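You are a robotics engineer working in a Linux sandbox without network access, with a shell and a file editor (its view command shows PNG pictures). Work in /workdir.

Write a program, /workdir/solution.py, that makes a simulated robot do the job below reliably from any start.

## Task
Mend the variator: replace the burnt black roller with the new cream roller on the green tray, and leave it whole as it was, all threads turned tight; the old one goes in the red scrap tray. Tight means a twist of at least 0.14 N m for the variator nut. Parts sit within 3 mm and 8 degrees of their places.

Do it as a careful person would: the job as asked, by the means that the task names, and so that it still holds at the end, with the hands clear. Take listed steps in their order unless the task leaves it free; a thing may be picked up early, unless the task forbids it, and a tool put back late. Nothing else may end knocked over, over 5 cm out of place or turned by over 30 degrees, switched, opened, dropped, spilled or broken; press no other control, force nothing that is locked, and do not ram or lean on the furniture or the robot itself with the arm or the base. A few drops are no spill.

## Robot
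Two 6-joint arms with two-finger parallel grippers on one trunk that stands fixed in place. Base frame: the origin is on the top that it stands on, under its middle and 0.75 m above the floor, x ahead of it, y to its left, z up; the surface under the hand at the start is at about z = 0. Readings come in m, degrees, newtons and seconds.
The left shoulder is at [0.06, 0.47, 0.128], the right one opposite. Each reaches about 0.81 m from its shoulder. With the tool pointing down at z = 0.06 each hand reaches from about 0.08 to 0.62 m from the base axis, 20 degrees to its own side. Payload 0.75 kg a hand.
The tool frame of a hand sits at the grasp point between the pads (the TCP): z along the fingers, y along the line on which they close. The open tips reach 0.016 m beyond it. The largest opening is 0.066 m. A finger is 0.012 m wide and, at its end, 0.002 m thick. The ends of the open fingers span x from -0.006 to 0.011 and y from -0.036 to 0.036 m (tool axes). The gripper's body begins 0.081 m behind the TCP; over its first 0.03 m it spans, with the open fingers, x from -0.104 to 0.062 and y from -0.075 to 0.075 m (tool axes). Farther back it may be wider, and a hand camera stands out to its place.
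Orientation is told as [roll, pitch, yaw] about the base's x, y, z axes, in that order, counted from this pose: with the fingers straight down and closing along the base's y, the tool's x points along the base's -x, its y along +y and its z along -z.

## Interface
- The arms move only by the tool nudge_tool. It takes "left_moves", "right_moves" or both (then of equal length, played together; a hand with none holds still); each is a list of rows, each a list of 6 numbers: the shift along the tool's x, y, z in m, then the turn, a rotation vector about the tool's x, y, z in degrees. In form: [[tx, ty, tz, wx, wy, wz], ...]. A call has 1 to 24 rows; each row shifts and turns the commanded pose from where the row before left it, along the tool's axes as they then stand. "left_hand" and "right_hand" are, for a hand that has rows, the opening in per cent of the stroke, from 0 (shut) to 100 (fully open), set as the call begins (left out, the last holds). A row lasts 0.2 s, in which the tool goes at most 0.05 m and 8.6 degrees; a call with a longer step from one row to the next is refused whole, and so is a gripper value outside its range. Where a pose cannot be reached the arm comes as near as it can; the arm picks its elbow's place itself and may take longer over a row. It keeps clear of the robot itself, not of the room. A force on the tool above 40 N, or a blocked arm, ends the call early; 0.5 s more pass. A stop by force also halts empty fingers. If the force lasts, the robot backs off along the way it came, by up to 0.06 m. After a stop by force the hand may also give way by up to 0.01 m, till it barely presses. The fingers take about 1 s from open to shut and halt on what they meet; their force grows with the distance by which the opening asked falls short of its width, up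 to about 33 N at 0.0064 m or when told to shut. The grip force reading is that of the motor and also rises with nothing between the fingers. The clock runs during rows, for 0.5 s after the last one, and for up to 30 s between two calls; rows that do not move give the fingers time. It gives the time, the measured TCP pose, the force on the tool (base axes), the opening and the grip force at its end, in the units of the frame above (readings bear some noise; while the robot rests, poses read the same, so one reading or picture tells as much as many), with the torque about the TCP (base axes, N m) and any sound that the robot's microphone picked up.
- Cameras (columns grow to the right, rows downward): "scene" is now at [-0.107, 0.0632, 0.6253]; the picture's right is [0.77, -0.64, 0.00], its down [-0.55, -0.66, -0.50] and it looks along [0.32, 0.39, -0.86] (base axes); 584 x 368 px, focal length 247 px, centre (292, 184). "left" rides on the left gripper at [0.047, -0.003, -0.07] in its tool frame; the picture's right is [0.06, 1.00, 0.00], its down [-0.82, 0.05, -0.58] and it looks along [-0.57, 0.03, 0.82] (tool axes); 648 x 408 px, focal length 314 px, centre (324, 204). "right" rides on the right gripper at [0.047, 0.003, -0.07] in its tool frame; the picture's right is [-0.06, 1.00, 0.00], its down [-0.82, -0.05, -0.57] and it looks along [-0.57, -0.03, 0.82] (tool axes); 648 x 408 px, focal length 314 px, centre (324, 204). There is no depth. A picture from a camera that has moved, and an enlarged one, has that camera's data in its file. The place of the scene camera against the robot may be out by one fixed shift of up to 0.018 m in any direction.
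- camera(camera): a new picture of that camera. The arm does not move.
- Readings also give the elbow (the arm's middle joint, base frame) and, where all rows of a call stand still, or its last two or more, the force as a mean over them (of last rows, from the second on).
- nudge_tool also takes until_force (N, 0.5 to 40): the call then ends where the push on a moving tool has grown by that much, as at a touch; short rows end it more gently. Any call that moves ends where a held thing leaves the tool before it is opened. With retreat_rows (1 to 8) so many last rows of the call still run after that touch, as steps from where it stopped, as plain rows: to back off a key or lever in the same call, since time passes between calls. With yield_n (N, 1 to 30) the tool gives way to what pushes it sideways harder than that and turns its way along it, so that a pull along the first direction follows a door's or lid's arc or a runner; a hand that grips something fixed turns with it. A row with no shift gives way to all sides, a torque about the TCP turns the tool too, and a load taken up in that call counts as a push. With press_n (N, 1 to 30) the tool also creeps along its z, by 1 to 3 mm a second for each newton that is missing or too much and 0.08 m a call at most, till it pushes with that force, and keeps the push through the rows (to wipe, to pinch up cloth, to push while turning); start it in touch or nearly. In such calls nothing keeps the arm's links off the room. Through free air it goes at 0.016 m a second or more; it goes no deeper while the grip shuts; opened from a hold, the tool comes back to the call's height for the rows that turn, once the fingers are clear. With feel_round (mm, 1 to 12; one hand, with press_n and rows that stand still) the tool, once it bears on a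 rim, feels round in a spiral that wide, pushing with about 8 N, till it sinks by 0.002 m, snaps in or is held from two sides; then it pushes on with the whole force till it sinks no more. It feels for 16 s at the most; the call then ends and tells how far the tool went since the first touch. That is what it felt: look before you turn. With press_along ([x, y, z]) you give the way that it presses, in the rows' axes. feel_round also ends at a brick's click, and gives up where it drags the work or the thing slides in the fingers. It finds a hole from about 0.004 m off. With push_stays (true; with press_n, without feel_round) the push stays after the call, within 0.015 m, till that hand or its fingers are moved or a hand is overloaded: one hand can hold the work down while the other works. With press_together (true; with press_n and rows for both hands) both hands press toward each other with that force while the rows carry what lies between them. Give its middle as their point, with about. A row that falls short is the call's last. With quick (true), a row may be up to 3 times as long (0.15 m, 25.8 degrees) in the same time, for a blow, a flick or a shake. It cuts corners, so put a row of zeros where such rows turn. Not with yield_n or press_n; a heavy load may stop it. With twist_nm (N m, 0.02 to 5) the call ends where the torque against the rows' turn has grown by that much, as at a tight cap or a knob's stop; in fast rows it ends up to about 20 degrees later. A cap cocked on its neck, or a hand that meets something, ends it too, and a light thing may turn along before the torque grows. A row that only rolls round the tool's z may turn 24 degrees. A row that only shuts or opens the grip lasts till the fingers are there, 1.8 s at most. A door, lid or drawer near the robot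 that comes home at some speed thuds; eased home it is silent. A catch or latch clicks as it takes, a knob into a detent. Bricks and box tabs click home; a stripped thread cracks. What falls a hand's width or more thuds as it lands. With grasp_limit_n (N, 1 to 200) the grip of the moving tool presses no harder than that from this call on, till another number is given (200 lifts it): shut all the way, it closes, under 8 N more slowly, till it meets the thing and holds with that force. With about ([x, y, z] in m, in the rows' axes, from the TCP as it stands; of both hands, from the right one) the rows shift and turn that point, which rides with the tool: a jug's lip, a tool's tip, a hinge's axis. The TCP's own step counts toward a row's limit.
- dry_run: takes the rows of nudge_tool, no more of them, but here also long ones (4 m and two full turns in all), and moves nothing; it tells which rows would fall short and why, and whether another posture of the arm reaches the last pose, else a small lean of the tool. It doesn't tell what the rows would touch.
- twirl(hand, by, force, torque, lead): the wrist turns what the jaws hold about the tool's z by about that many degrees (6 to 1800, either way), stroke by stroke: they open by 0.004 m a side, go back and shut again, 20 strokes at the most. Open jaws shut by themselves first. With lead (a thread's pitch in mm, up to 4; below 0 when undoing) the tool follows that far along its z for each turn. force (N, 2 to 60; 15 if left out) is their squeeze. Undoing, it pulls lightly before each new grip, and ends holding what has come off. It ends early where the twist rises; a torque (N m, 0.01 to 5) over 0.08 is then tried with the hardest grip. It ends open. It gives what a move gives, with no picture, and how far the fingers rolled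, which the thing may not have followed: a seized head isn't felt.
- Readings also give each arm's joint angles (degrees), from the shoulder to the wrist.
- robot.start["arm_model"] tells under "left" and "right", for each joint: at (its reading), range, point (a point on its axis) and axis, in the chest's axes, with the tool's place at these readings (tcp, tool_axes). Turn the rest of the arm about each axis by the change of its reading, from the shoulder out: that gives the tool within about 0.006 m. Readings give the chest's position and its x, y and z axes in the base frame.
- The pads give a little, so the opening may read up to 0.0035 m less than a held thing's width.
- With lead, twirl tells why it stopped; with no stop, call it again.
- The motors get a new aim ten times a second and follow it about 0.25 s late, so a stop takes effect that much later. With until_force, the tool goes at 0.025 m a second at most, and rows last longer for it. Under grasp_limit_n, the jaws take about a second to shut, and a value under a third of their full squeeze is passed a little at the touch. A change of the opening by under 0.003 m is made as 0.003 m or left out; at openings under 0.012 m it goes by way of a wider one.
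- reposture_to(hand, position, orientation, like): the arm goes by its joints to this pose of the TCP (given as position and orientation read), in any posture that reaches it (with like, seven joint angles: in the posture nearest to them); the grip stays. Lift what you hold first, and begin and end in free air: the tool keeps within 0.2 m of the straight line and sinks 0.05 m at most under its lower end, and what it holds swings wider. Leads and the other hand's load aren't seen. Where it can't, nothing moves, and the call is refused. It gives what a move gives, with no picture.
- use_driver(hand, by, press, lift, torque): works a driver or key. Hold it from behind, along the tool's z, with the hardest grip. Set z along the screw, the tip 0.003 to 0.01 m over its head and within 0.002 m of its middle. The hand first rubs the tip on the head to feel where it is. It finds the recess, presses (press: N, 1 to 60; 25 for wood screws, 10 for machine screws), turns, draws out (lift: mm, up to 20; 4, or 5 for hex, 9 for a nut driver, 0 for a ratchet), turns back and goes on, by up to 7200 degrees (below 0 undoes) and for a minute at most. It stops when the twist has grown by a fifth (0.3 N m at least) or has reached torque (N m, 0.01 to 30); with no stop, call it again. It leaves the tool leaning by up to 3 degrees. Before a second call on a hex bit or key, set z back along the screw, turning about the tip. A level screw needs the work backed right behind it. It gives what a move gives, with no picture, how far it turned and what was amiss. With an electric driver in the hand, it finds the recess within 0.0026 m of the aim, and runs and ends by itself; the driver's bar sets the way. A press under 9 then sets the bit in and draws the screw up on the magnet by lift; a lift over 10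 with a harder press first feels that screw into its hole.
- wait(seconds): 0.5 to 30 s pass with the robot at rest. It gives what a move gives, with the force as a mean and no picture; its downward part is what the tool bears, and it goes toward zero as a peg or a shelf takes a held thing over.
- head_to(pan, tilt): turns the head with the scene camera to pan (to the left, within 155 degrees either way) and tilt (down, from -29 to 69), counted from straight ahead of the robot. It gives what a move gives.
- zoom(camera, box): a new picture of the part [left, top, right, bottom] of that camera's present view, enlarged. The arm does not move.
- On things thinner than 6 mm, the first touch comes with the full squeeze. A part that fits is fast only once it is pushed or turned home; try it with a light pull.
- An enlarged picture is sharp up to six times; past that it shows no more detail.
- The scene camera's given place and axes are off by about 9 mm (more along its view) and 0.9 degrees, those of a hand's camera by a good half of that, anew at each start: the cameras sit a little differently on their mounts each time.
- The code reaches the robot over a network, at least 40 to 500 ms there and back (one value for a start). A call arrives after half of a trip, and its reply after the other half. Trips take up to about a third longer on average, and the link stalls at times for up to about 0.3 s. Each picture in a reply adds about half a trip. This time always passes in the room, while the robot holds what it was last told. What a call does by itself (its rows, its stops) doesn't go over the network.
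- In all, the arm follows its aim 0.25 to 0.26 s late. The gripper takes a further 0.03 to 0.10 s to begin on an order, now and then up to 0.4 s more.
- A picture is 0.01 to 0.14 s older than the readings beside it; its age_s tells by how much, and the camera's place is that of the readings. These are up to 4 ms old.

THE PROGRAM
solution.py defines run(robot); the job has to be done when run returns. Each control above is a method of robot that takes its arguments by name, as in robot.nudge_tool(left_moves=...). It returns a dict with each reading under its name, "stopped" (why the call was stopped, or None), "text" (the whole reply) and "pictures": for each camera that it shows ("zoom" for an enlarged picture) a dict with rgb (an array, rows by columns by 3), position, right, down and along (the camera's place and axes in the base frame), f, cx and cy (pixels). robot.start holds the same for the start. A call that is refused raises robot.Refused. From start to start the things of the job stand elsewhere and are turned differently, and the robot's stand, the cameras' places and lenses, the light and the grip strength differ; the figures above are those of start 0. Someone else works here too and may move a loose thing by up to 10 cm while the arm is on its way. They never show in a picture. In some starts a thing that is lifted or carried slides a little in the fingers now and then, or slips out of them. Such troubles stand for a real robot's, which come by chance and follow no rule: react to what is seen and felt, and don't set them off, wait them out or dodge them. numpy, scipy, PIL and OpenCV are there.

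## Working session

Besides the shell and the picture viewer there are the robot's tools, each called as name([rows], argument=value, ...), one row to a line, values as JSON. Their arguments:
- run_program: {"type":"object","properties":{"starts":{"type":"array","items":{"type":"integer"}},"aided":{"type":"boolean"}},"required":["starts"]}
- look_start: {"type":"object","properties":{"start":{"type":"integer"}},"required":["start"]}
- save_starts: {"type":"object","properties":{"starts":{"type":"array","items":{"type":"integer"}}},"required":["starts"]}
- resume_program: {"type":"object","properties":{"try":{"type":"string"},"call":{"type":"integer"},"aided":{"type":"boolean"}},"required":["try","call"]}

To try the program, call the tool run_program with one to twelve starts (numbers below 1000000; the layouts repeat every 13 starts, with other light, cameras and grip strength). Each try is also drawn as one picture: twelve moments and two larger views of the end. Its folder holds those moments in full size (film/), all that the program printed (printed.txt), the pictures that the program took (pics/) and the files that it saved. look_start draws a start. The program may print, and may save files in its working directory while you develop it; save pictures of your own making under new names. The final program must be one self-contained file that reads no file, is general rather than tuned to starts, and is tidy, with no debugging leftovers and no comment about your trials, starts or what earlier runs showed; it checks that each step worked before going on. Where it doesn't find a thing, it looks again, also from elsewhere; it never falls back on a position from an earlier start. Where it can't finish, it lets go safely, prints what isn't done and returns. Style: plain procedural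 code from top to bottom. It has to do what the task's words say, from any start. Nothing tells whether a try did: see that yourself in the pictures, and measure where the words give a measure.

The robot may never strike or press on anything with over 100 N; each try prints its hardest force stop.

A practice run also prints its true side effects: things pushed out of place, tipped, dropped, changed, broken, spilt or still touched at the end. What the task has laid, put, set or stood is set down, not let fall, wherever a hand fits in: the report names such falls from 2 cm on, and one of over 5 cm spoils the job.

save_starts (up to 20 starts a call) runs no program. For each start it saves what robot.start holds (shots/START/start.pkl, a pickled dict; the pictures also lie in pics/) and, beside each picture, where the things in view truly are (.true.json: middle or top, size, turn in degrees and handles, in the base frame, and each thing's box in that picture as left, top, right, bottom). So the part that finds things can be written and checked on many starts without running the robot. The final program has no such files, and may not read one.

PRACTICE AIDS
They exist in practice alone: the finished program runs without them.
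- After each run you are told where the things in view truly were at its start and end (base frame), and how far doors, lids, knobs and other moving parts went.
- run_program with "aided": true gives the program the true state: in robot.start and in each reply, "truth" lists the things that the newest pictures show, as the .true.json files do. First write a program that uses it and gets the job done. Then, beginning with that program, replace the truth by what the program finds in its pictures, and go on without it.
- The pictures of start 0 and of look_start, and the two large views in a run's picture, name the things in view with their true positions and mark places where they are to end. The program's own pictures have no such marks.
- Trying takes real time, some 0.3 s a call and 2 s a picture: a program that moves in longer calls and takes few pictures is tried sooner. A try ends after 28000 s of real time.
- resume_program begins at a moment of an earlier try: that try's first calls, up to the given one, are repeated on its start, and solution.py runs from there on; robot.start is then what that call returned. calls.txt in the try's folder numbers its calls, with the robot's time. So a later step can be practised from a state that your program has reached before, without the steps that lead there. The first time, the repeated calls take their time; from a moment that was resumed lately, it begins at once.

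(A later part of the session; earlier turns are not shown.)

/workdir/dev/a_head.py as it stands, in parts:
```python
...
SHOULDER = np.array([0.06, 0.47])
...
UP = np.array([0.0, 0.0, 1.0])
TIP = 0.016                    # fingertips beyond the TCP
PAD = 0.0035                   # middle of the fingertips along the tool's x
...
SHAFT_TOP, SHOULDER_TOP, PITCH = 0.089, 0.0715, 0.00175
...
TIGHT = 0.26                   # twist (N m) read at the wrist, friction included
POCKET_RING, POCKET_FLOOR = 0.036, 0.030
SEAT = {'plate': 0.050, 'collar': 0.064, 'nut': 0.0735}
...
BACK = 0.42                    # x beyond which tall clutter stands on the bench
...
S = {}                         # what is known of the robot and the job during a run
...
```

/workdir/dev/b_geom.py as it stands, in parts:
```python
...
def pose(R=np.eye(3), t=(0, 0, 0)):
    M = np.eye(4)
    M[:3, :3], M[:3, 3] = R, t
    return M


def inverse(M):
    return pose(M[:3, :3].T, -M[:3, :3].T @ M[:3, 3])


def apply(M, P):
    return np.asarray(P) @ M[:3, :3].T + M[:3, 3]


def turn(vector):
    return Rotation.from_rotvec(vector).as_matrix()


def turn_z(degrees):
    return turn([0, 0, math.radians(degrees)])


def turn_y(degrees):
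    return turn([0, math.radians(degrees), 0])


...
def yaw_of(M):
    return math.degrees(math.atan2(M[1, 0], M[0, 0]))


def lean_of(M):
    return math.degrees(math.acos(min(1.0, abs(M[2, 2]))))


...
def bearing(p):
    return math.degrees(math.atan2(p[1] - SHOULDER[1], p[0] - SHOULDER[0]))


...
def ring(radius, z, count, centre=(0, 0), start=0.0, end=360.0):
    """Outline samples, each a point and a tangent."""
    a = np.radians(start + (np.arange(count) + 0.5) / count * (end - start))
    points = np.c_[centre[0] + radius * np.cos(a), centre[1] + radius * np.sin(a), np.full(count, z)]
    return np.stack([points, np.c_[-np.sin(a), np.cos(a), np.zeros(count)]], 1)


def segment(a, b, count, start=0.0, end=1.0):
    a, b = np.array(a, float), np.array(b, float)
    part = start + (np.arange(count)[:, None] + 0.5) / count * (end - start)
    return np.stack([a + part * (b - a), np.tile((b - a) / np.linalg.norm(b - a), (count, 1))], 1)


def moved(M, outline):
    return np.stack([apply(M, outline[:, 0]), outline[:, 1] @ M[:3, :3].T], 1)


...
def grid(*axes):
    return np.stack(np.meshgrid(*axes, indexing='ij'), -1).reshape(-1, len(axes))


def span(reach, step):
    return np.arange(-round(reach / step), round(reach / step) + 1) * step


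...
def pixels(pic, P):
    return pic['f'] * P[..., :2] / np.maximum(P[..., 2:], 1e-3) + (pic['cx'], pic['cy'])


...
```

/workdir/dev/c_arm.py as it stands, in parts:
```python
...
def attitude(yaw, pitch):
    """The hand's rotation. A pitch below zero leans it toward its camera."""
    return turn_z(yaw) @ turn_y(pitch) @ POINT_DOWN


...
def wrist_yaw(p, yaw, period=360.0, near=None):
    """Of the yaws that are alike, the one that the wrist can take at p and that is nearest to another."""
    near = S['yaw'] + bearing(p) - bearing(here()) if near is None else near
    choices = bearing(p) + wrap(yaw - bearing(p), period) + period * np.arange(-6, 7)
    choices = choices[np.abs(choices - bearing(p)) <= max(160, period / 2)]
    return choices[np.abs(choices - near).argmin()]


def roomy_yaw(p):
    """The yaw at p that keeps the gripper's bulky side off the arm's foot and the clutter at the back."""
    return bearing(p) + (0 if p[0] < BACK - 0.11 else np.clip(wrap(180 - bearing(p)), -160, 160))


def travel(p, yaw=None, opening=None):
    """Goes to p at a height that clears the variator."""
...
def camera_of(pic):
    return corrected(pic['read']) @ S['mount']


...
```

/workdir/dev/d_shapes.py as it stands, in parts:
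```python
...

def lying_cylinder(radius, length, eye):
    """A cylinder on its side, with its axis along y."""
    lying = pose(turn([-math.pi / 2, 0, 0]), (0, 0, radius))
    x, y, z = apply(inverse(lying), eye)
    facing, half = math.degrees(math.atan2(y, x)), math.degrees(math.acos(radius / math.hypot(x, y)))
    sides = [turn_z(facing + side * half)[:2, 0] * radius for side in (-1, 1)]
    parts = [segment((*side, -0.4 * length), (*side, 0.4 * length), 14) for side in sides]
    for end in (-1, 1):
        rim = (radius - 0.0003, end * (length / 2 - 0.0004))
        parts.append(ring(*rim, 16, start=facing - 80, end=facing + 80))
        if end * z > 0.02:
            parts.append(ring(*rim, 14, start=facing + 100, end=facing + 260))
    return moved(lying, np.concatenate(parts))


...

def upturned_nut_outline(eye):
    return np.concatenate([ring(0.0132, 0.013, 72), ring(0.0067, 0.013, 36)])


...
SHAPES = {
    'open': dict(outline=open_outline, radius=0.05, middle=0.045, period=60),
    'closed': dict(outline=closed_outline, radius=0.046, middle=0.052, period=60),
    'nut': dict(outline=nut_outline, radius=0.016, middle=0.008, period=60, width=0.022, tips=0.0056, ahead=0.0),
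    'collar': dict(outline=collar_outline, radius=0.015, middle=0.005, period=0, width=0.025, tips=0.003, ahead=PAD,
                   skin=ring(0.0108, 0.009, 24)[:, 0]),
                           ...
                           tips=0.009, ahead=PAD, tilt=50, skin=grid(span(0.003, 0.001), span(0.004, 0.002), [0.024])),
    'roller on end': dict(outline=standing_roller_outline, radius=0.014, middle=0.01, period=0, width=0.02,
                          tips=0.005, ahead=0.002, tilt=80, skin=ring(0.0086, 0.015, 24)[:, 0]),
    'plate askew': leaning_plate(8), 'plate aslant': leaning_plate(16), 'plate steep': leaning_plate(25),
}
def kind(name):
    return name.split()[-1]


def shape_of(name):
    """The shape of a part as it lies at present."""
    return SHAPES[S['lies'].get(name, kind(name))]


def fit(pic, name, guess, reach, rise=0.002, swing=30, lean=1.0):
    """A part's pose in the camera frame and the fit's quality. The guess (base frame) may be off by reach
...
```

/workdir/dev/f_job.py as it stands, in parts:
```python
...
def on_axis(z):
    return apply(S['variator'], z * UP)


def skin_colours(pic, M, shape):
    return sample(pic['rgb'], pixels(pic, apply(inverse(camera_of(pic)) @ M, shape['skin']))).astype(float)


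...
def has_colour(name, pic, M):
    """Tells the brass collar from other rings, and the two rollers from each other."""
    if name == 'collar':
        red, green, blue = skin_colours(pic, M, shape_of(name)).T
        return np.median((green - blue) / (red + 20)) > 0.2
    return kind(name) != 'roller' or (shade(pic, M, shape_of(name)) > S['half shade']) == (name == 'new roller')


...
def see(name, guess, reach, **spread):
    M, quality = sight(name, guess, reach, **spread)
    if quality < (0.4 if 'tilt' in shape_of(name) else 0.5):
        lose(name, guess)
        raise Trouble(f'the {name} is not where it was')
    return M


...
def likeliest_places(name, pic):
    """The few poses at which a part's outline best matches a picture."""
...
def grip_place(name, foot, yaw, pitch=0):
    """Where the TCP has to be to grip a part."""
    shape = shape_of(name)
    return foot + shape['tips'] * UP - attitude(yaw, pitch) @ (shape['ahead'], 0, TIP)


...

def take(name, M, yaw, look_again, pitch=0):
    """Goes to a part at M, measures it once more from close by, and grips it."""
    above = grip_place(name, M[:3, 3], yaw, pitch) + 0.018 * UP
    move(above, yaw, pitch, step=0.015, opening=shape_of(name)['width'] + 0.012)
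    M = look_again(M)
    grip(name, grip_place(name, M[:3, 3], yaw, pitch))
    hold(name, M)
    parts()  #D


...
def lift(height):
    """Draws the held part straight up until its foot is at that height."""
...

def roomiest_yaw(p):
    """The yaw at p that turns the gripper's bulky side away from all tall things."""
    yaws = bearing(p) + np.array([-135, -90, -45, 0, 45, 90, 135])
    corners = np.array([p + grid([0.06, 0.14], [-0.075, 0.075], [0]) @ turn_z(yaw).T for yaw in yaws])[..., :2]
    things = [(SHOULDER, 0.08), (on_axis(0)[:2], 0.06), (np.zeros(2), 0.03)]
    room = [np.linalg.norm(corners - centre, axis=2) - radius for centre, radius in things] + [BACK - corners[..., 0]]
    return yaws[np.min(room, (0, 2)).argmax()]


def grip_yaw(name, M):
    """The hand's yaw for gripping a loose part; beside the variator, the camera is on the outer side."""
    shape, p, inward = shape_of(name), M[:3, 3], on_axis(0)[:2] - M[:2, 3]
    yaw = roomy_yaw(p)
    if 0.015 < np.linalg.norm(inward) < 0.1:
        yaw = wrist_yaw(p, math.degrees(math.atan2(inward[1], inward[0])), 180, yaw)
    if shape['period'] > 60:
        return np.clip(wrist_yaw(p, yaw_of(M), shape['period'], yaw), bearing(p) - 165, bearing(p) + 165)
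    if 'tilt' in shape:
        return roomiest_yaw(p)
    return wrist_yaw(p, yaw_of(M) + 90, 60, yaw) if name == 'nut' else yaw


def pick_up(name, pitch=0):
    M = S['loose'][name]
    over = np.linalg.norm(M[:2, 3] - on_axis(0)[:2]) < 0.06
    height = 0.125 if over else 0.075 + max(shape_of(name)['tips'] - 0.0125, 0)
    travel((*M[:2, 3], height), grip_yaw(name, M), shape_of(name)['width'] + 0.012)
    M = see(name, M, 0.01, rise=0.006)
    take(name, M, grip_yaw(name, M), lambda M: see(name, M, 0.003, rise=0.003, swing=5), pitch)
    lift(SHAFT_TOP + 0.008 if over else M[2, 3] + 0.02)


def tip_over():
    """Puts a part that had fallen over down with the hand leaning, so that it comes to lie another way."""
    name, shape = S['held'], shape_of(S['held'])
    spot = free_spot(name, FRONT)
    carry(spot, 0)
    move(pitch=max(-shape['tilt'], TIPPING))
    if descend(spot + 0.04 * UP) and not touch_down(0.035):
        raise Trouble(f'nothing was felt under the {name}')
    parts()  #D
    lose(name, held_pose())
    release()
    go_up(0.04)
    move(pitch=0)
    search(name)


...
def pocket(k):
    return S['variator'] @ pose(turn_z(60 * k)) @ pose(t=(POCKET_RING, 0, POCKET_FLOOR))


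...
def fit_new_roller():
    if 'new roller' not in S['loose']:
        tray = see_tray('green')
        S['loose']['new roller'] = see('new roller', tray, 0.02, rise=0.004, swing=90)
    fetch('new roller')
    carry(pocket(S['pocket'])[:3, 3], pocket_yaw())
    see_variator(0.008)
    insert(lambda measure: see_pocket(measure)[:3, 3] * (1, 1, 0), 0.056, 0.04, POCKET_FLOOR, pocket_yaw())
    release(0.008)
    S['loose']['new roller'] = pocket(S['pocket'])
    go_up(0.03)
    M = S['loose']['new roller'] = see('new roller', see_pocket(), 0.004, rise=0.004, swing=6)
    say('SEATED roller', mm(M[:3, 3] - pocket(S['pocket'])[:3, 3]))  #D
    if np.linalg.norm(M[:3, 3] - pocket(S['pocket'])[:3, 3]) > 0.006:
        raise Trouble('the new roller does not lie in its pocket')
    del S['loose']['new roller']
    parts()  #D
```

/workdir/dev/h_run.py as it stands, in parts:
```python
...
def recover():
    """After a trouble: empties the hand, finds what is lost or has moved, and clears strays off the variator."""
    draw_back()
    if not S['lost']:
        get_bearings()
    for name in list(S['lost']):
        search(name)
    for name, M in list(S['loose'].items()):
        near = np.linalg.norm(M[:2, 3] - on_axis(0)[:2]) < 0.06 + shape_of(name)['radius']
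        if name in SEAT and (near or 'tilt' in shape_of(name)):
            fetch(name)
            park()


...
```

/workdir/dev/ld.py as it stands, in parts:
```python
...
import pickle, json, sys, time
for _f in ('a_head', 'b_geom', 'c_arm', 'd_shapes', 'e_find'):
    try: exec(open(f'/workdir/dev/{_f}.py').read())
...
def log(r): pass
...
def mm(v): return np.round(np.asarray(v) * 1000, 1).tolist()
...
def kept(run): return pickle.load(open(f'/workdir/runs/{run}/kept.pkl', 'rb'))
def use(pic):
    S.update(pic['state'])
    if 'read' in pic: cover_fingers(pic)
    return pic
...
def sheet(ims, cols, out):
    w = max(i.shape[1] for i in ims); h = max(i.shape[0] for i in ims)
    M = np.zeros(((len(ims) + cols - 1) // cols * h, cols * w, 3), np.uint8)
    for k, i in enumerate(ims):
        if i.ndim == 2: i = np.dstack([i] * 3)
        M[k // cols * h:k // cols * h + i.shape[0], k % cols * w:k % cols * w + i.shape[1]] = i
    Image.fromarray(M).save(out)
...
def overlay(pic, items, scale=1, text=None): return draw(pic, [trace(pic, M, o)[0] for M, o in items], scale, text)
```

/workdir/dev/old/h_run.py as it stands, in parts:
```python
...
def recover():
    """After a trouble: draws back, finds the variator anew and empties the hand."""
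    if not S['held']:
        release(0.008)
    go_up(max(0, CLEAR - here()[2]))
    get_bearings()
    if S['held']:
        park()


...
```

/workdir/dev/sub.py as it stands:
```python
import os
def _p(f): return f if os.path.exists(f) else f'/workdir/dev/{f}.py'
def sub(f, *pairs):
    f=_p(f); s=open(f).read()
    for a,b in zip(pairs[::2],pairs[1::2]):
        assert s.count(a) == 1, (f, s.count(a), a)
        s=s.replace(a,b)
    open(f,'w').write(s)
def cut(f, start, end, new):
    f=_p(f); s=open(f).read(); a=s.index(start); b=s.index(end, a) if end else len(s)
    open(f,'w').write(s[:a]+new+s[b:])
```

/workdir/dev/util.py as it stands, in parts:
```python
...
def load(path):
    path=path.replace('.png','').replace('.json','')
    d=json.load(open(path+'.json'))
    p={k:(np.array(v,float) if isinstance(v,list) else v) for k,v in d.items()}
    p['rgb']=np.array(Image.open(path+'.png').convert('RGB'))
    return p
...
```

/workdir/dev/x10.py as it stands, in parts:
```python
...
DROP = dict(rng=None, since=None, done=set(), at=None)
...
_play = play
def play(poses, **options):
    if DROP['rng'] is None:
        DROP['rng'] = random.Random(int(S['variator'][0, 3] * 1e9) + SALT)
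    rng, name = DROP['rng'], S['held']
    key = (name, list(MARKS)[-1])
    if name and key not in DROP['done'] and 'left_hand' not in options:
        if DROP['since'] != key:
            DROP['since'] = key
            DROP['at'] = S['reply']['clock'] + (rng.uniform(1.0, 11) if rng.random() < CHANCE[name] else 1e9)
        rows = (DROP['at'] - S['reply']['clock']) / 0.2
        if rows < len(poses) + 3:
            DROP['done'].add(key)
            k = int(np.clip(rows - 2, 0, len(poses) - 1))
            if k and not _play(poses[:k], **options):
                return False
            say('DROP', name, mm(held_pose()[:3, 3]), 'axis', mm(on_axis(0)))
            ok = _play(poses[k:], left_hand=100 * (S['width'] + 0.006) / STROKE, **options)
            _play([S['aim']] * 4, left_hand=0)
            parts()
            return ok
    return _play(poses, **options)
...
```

View /tmp/s.png

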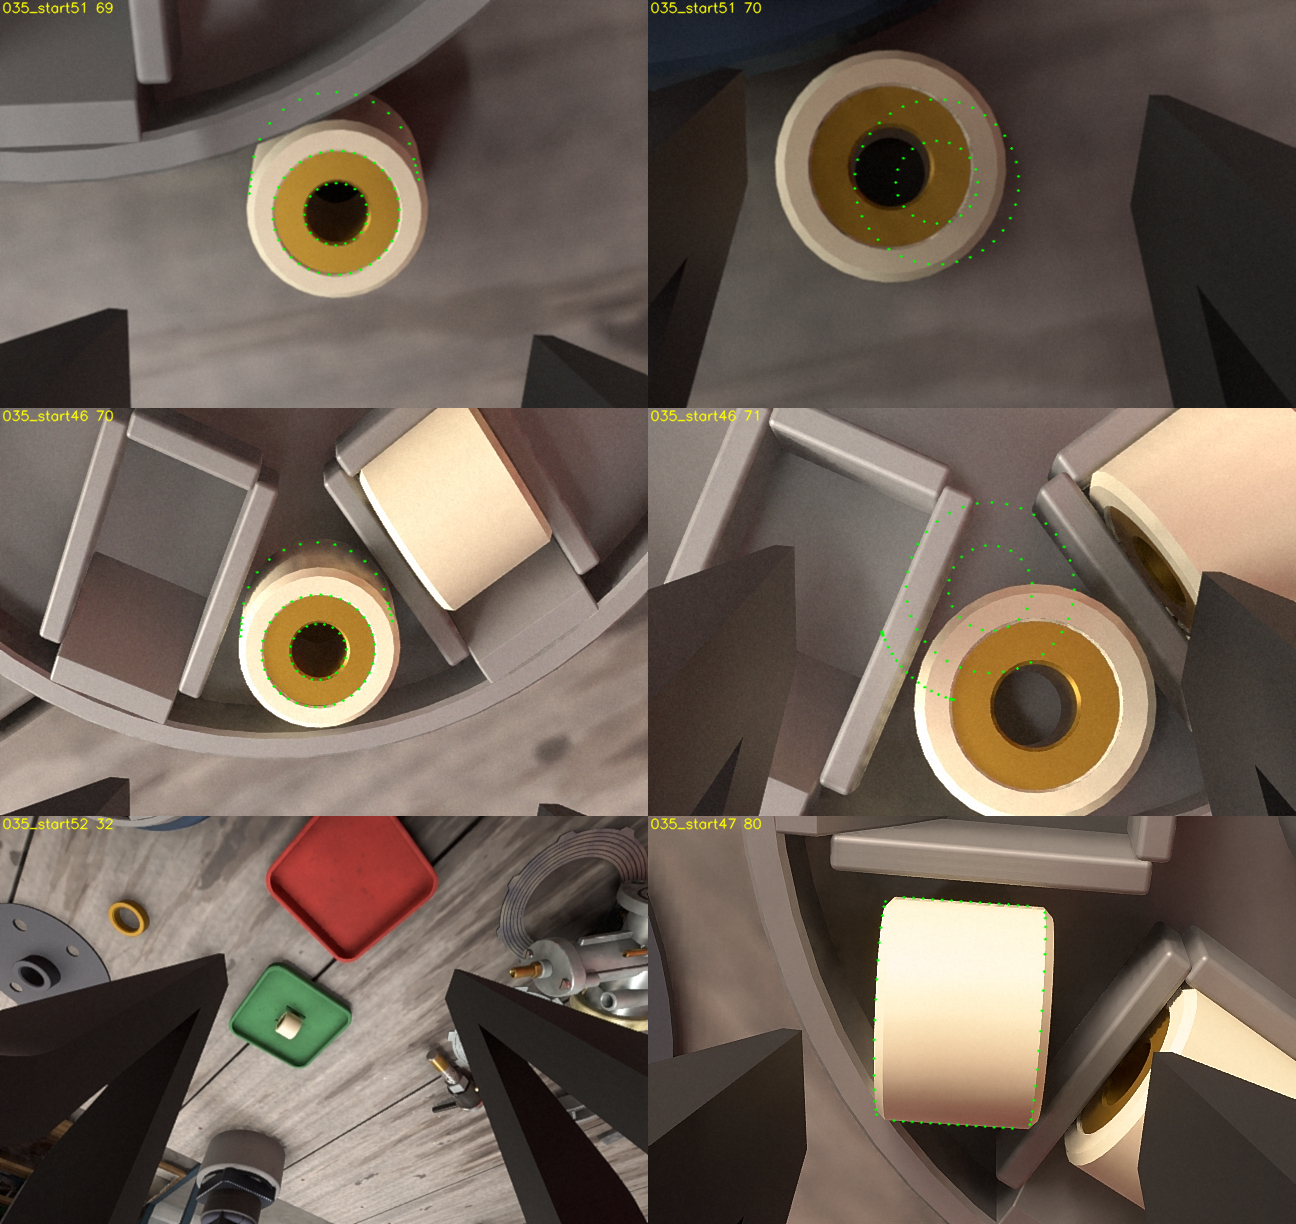

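```bash
cd /workdir; cat > /tmp/e.py <<'E'
exec(open('/workdir/dev/sub.py').read())
cut('d_shapes', "def lying_cylinder(", "def upturned_nut_outline(", '''def cylinder(radius, length, middle, eye, face=()):
    """A cylinder about the z of the pose middle; face gives the radii of rings on its ends."""
    x, y, z = apply(inverse(middle), eye)
    facing, half = math.degrees(math.atan2(y, x)), math.degrees(math.acos(min(1.0, radius / math.hypot(x, y))))
    sides = [turn_z(facing + side * half)[:2, 0] * radius for side in (-1, 1) if half > 45]
    parts = [segment((*side, -0.4 * length), (*side, 0.4 * length), 14) for side in sides]
    for end in (-1, 1):
        rim = (radius - 0.0003, end * (length / 2 - 0.0004))
        if sides or end * z > 0:
            parts.append(ring(*rim, 16, start=facing - min(80, half + 5), end=facing + min(80, half + 5)))
        if end * z > 0.02:
            parts.append(ring(*rim, 14, start=facing + 100, end=facing + 260))
            parts += [ring(r, end * length / 2, 24) for r in face]
    return moved(middle, np.concatenate(parts))


def roller_outline(eye):
    return cylinder(0.01, 0.015, pose(turn([-math.pi / 2, 0, 0]), 0.01 * UP), eye)


def leaning_roller(angle, **shape):
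    """The shape of a roller whose axis leans from the vertical toward -x."""
    rise = 0.01 * math.sin(math.radians(angle)) + 0.0075 * math.cos(math.radians(angle))
    middle = pose(turn_y(-angle), rise * UP)
    return dict(shape, outline=lambda eye: cylinder(0.01, 0.015, middle, eye, (0.007, 0.0035)), radius=0.014,
                middle=rise, width=0.02, tips=rise - 0.0025, skin=apply(middle, ring(0.0082, 0.0075, 24)[:, 0]))


def collar_on_edge_outline(eye):
    return cylinder(0.0125, 0.009, pose(turn_y(90), 0.0125 * UP), eye)


''')
cut('d_shapes', "    'roller on end': dict(", "    'plate askew'", """    'roller on end': leaning_roller(0, period=0, ahead=0.002, tilt=80),
    'roller aslant': leaning_roller(45, period=360, ahead=PAD, tilt=45, lean=8.0),
""")
sub('f_job', '''    shape = shape_of(name)
    return foot + shape['tips'] * UP - attitude(yaw, pitch) @ (shape['ahead'], 0, TIP)
''', '''    tips = foot + shape_of(name)['tips'] * UP
    if on_variator(foot):
        tips[2] = max(tips[2], WALL_TOP + 0.0025)
    return tips - attitude(yaw, pitch) @ (shape_of(name)['ahead'], 0, TIP)
''',
"def skin_colours(", '''def on_variator(p, margin=0.0):
    return np.linalg.norm(p[:2] - on_axis(0)[:2]) < 0.06 + margin


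def skin_colours(''',
"def take(name, M, yaw, look_again, pitch=0):", "def take(name, M, yaw, look_again, pitch=0, spare=0.012):",
"step=0.015, opening=shape_of(name)['width'] + 0.012)", "step=0.015, opening=shape_of(name)['width'] + spare)")
cut('f_job', "def roomiest_yaw(", "def tip_over(", '''def roomiest_yaw(p):
    """The yaw at p that turns the gripper's bulky side away from all tall things."""
    yaws = bearing(p) + np.array([-135, -90, -45, 0, 45, 90, 135])
    corners = np.array([p + grid([0.06, 0.14], [-0.075, 0.075], [0]) @ turn_z(yaw).T for yaw in yaws])[..., :2]
    things = [(SHOULDER, 0.08), (on_axis(0)[:2], 0.06), (np.zeros(2), 0.03)]
    room = [np.linalg.norm(corners - centre, axis=2) - radius for centre, radius in things] + [BACK - corners[..., 0]]
    return yaws[np.min(room, (0, 2)).argmax()]


def yaw_between_rollers(p):
    """The yaw at which the fingers keep farthest from the rollers in the pockets and from the boss."""
    yaws = bearing(p) + span(90, 10)
    fingers = np.array([p + grid([-0.004, 0.004], [-0.016, 0.016], [0]) @ turn_z(yaw).T for yaw in yaws])[..., :2]
    things = [(pocket(k)[:2, 3], 0.01) for k in range(6) if k != S['pocket']] + [(on_axis(0)[:2], 0.022)]
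    room = [np.linalg.norm(fingers - centre, axis=2) - radius for centre, radius in things]
    return yaws[np.min(room, (0, 2)).argmax()]


def grip_yaw(name, M):
    """The hand's yaw for gripping a loose part; beside the variator, the camera is on the outer side."""
    shape, p, inward = shape_of(name), M[:3, 3], on_axis(0)[:2] - M[:2, 3]
    yaw = roomy_yaw(p)
    if 0.015 < np.linalg.norm(inward) < 0.1:
        yaw = wrist_yaw(p, math.degrees(math.atan2(inward[1], inward[0])), 180, yaw)
    if shape['period'] > 60:
        return np.clip(wrist_yaw(p, yaw_of(M), shape['period'], yaw), bearing(p) - 165, bearing(p) + 165)
    if 'tilt' in shape:
        return yaw_between_rollers(p) if kind(name) == 'roller' and on_variator(p) else roomiest_yaw(p)
    return wrist_yaw(p, yaw_of(M) + 90, 60, yaw) if name == 'nut' else yaw


def pick_up(name, pitch=0):
    M, shape = S['loose'][name], shape_of(name)
    over = on_variator(M[:3, 3])
    height = 0.125 if over else 0.075 + max(shape['tips'] - 0.0125, 0)
    travel((*M[:2, 3], height), grip_yaw(name, M), shape['width'] + 0.012)
    M = see(name, M, 0.01, rise=0.006)
    pitch, spare = (0, 0.006) if over else (pitch, 0.012)
    reach = 0.003 + pitch / 6000
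    take(name, M, grip_yaw(name, M), lambda M: see(name, M, reach, rise=0.003, swing=5), pitch, spare)
    lift(SHAFT_TOP + 0.008 if on_variator(M[:3, 3], -0.04) else M[2, 3] + 0.025)


''')
sub('a_head', "POCKET_RING, POCKET_FLOOR = 0.036, 0.030", "POCKET_RING, POCKET_FLOOR, WALL_TOP = 0.036, 0.030, 0.040")
sub('h_run', """        near = np.linalg.norm(M[:2, 3] - on_axis(0)[:2]) < 0.06 + shape_of(name)['radius']
        if name in SEAT and (near or 'tilt' in shape_of(name)):""", """        if name in SEAT and (on_variator(M[:3, 3], shape_of(name)['radius']) or 'tilt' in shape_of(name)):""")
sub('f_job', "0.056, 0.04, POCKET_FLOOR", "0.056, WALL_TOP, POCKET_FLOOR")
sub('x10', "    if DROP['rng'] is None:\n", "    if not S['held']:\n        return _play(poses, **options)\n    if DROP['rng'] is None:\n")
E
python /tmp/e.py; cat > dev/t17.py <<'E'
exec(open('/workdir/dev/ld.py').read())
exec(open('/workdir/dev/f_job.py').read())
def parts(*a): pass
import glob
ims=[]
for d in sorted(glob.glob('/workdir/runs/035*')):
    run=d.split('/')[-1]; L=open(d+'/log.txt').read().split('\n'); K=kept(run); marks=pickle.load(open(d+'/marks.pkl','rb'))
    i=[k for k,l in enumerate(L) if 'TROUBLE fit the new roller the new roller slipped' in l][0]
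    S.update(marks[L[[k for k in range(i,len(L)) if L[k].startswith('MARK')][0]][5:].rsplit(' ',1)[0]][1])
    j=[k for k in range(i,len(L)) if 'CANDIDATE' in L[k]][0]; n=int(L[j-1].split()[1])
    p=use(K[n]); S['read']=p['read']; res=[]
    for way in SHAPES:
        if way.startswith('roller'):
            S['lies']['new roller']=way; best=(0,)
            for r,g in enumerate(likeliest_places('new roller',p)):
                for z in K[n+1:n+7]:
                    use(z); uv=pixels(z,apply(inverse(camera_of(z)),g[:3,3]+0.01*UP))
                    if np.abs(uv-(324,204)).max()<90:
                        M,q=fit(z,'new roller',g,0.005,rise=0.008,lean=3.0,swing=15); W=camera_of(z)@M
                        best=max(best,(round(q,2),way,r,round(lean_of(W)),mm(W[:3,3]),bool(has_colour('new roller',z,W)),overlay(z,[(M,shape_of('new roller')['outline'](inverse(M)[:3,3]))],1,way)[50:350,170:480]),key=lambda b:b[0]); break
            res.append(best)
    print(run,*[b[:6] for b in res],sep='\n   '); b=max(res,key=lambda b:b[0])
    if len(b)>1: ims.append(b[6])
sheet(ims,4,'/tmp/s.png')
E
python dev/t17.py
```

```text
035_start45
   (0.59, 'roller', 0, 0, [238.5, 268.6, 44.7], True)
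   (0.28, 'roller on end', 0, 4, [244.7, 244.4, 28.9], True)
   (0.63, 'roller aslant', 0, 11, [252.7, 246.1, 34.1], True)
035_start46
   (0.61, 'roller', 1, 5, [274.0, 324.9, 26.5], True)
   (0.63, 'roller on end', 0, 2, [285.1, 306.1, 31.7], True)
   (0.4, 'roller aslant', 0, 7, [284.7, 302.6, 31.8], True)
035_start47
   (0.76, 'roller', 0, 3, [136.3, 268.2, 30.5], True)
   (0.37, 'roller on end', 0, 0, [92.1, 184.8, 10.0], False)
   (0.3, 'roller aslant', 1, 1, [115.5, 276.8, 38.7], True)
035_start48
   (0.52, 'roller', 2, 1, [274.0, 291.9, 43.5], True)
   (0.3, 'roller on end', 0, 2, [301.6, 284.1, 41.9], True)
   (0.63, 'roller aslant', 0, 1, [293.4, 287.4, 30.7], True)
035_start49
   (0.73, 'roller', 0, 0, [155.0, 290.6, 30.8], True)
   (0.26, 'roller on end', 0, 3, [152.5, 291.4, 27.0], True)
   (0.31, 'roller aslant', 1, 2, [191.4, 271.7, 40.4], True)
035_start50
   (0.42, 'roller', 0, 2, [191.9, 247.9, 10.4], True)
   (0.36, 'roller on end', 0, 2, [89.2, 265.6, 4.8], False)
   (0.59, 'roller aslant', 0, 2, [168.0, 292.4, 32.2], True)
035_start51
   (0.41, 'roller', 0, 1, [197.7, 277.9, 44.2], True)
   (0.59, 'roller on end', 0, 1, [211.2, 230.7, 0.3], True)
   (0.58, 'roller aslant', 0, 10, [211.7, 227.6, -4.5], True)
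035_start52
   (0.53, 'roller', 2, 1, [285.7, 249.2, 23.3], True)
   (0.29, 'roller on end', 0, 3, [315.2, 239.5, 39.1], True)
   (0.55, 'roller aslant', 0, 7, [310.3, 244.5, 30.0], True)
```

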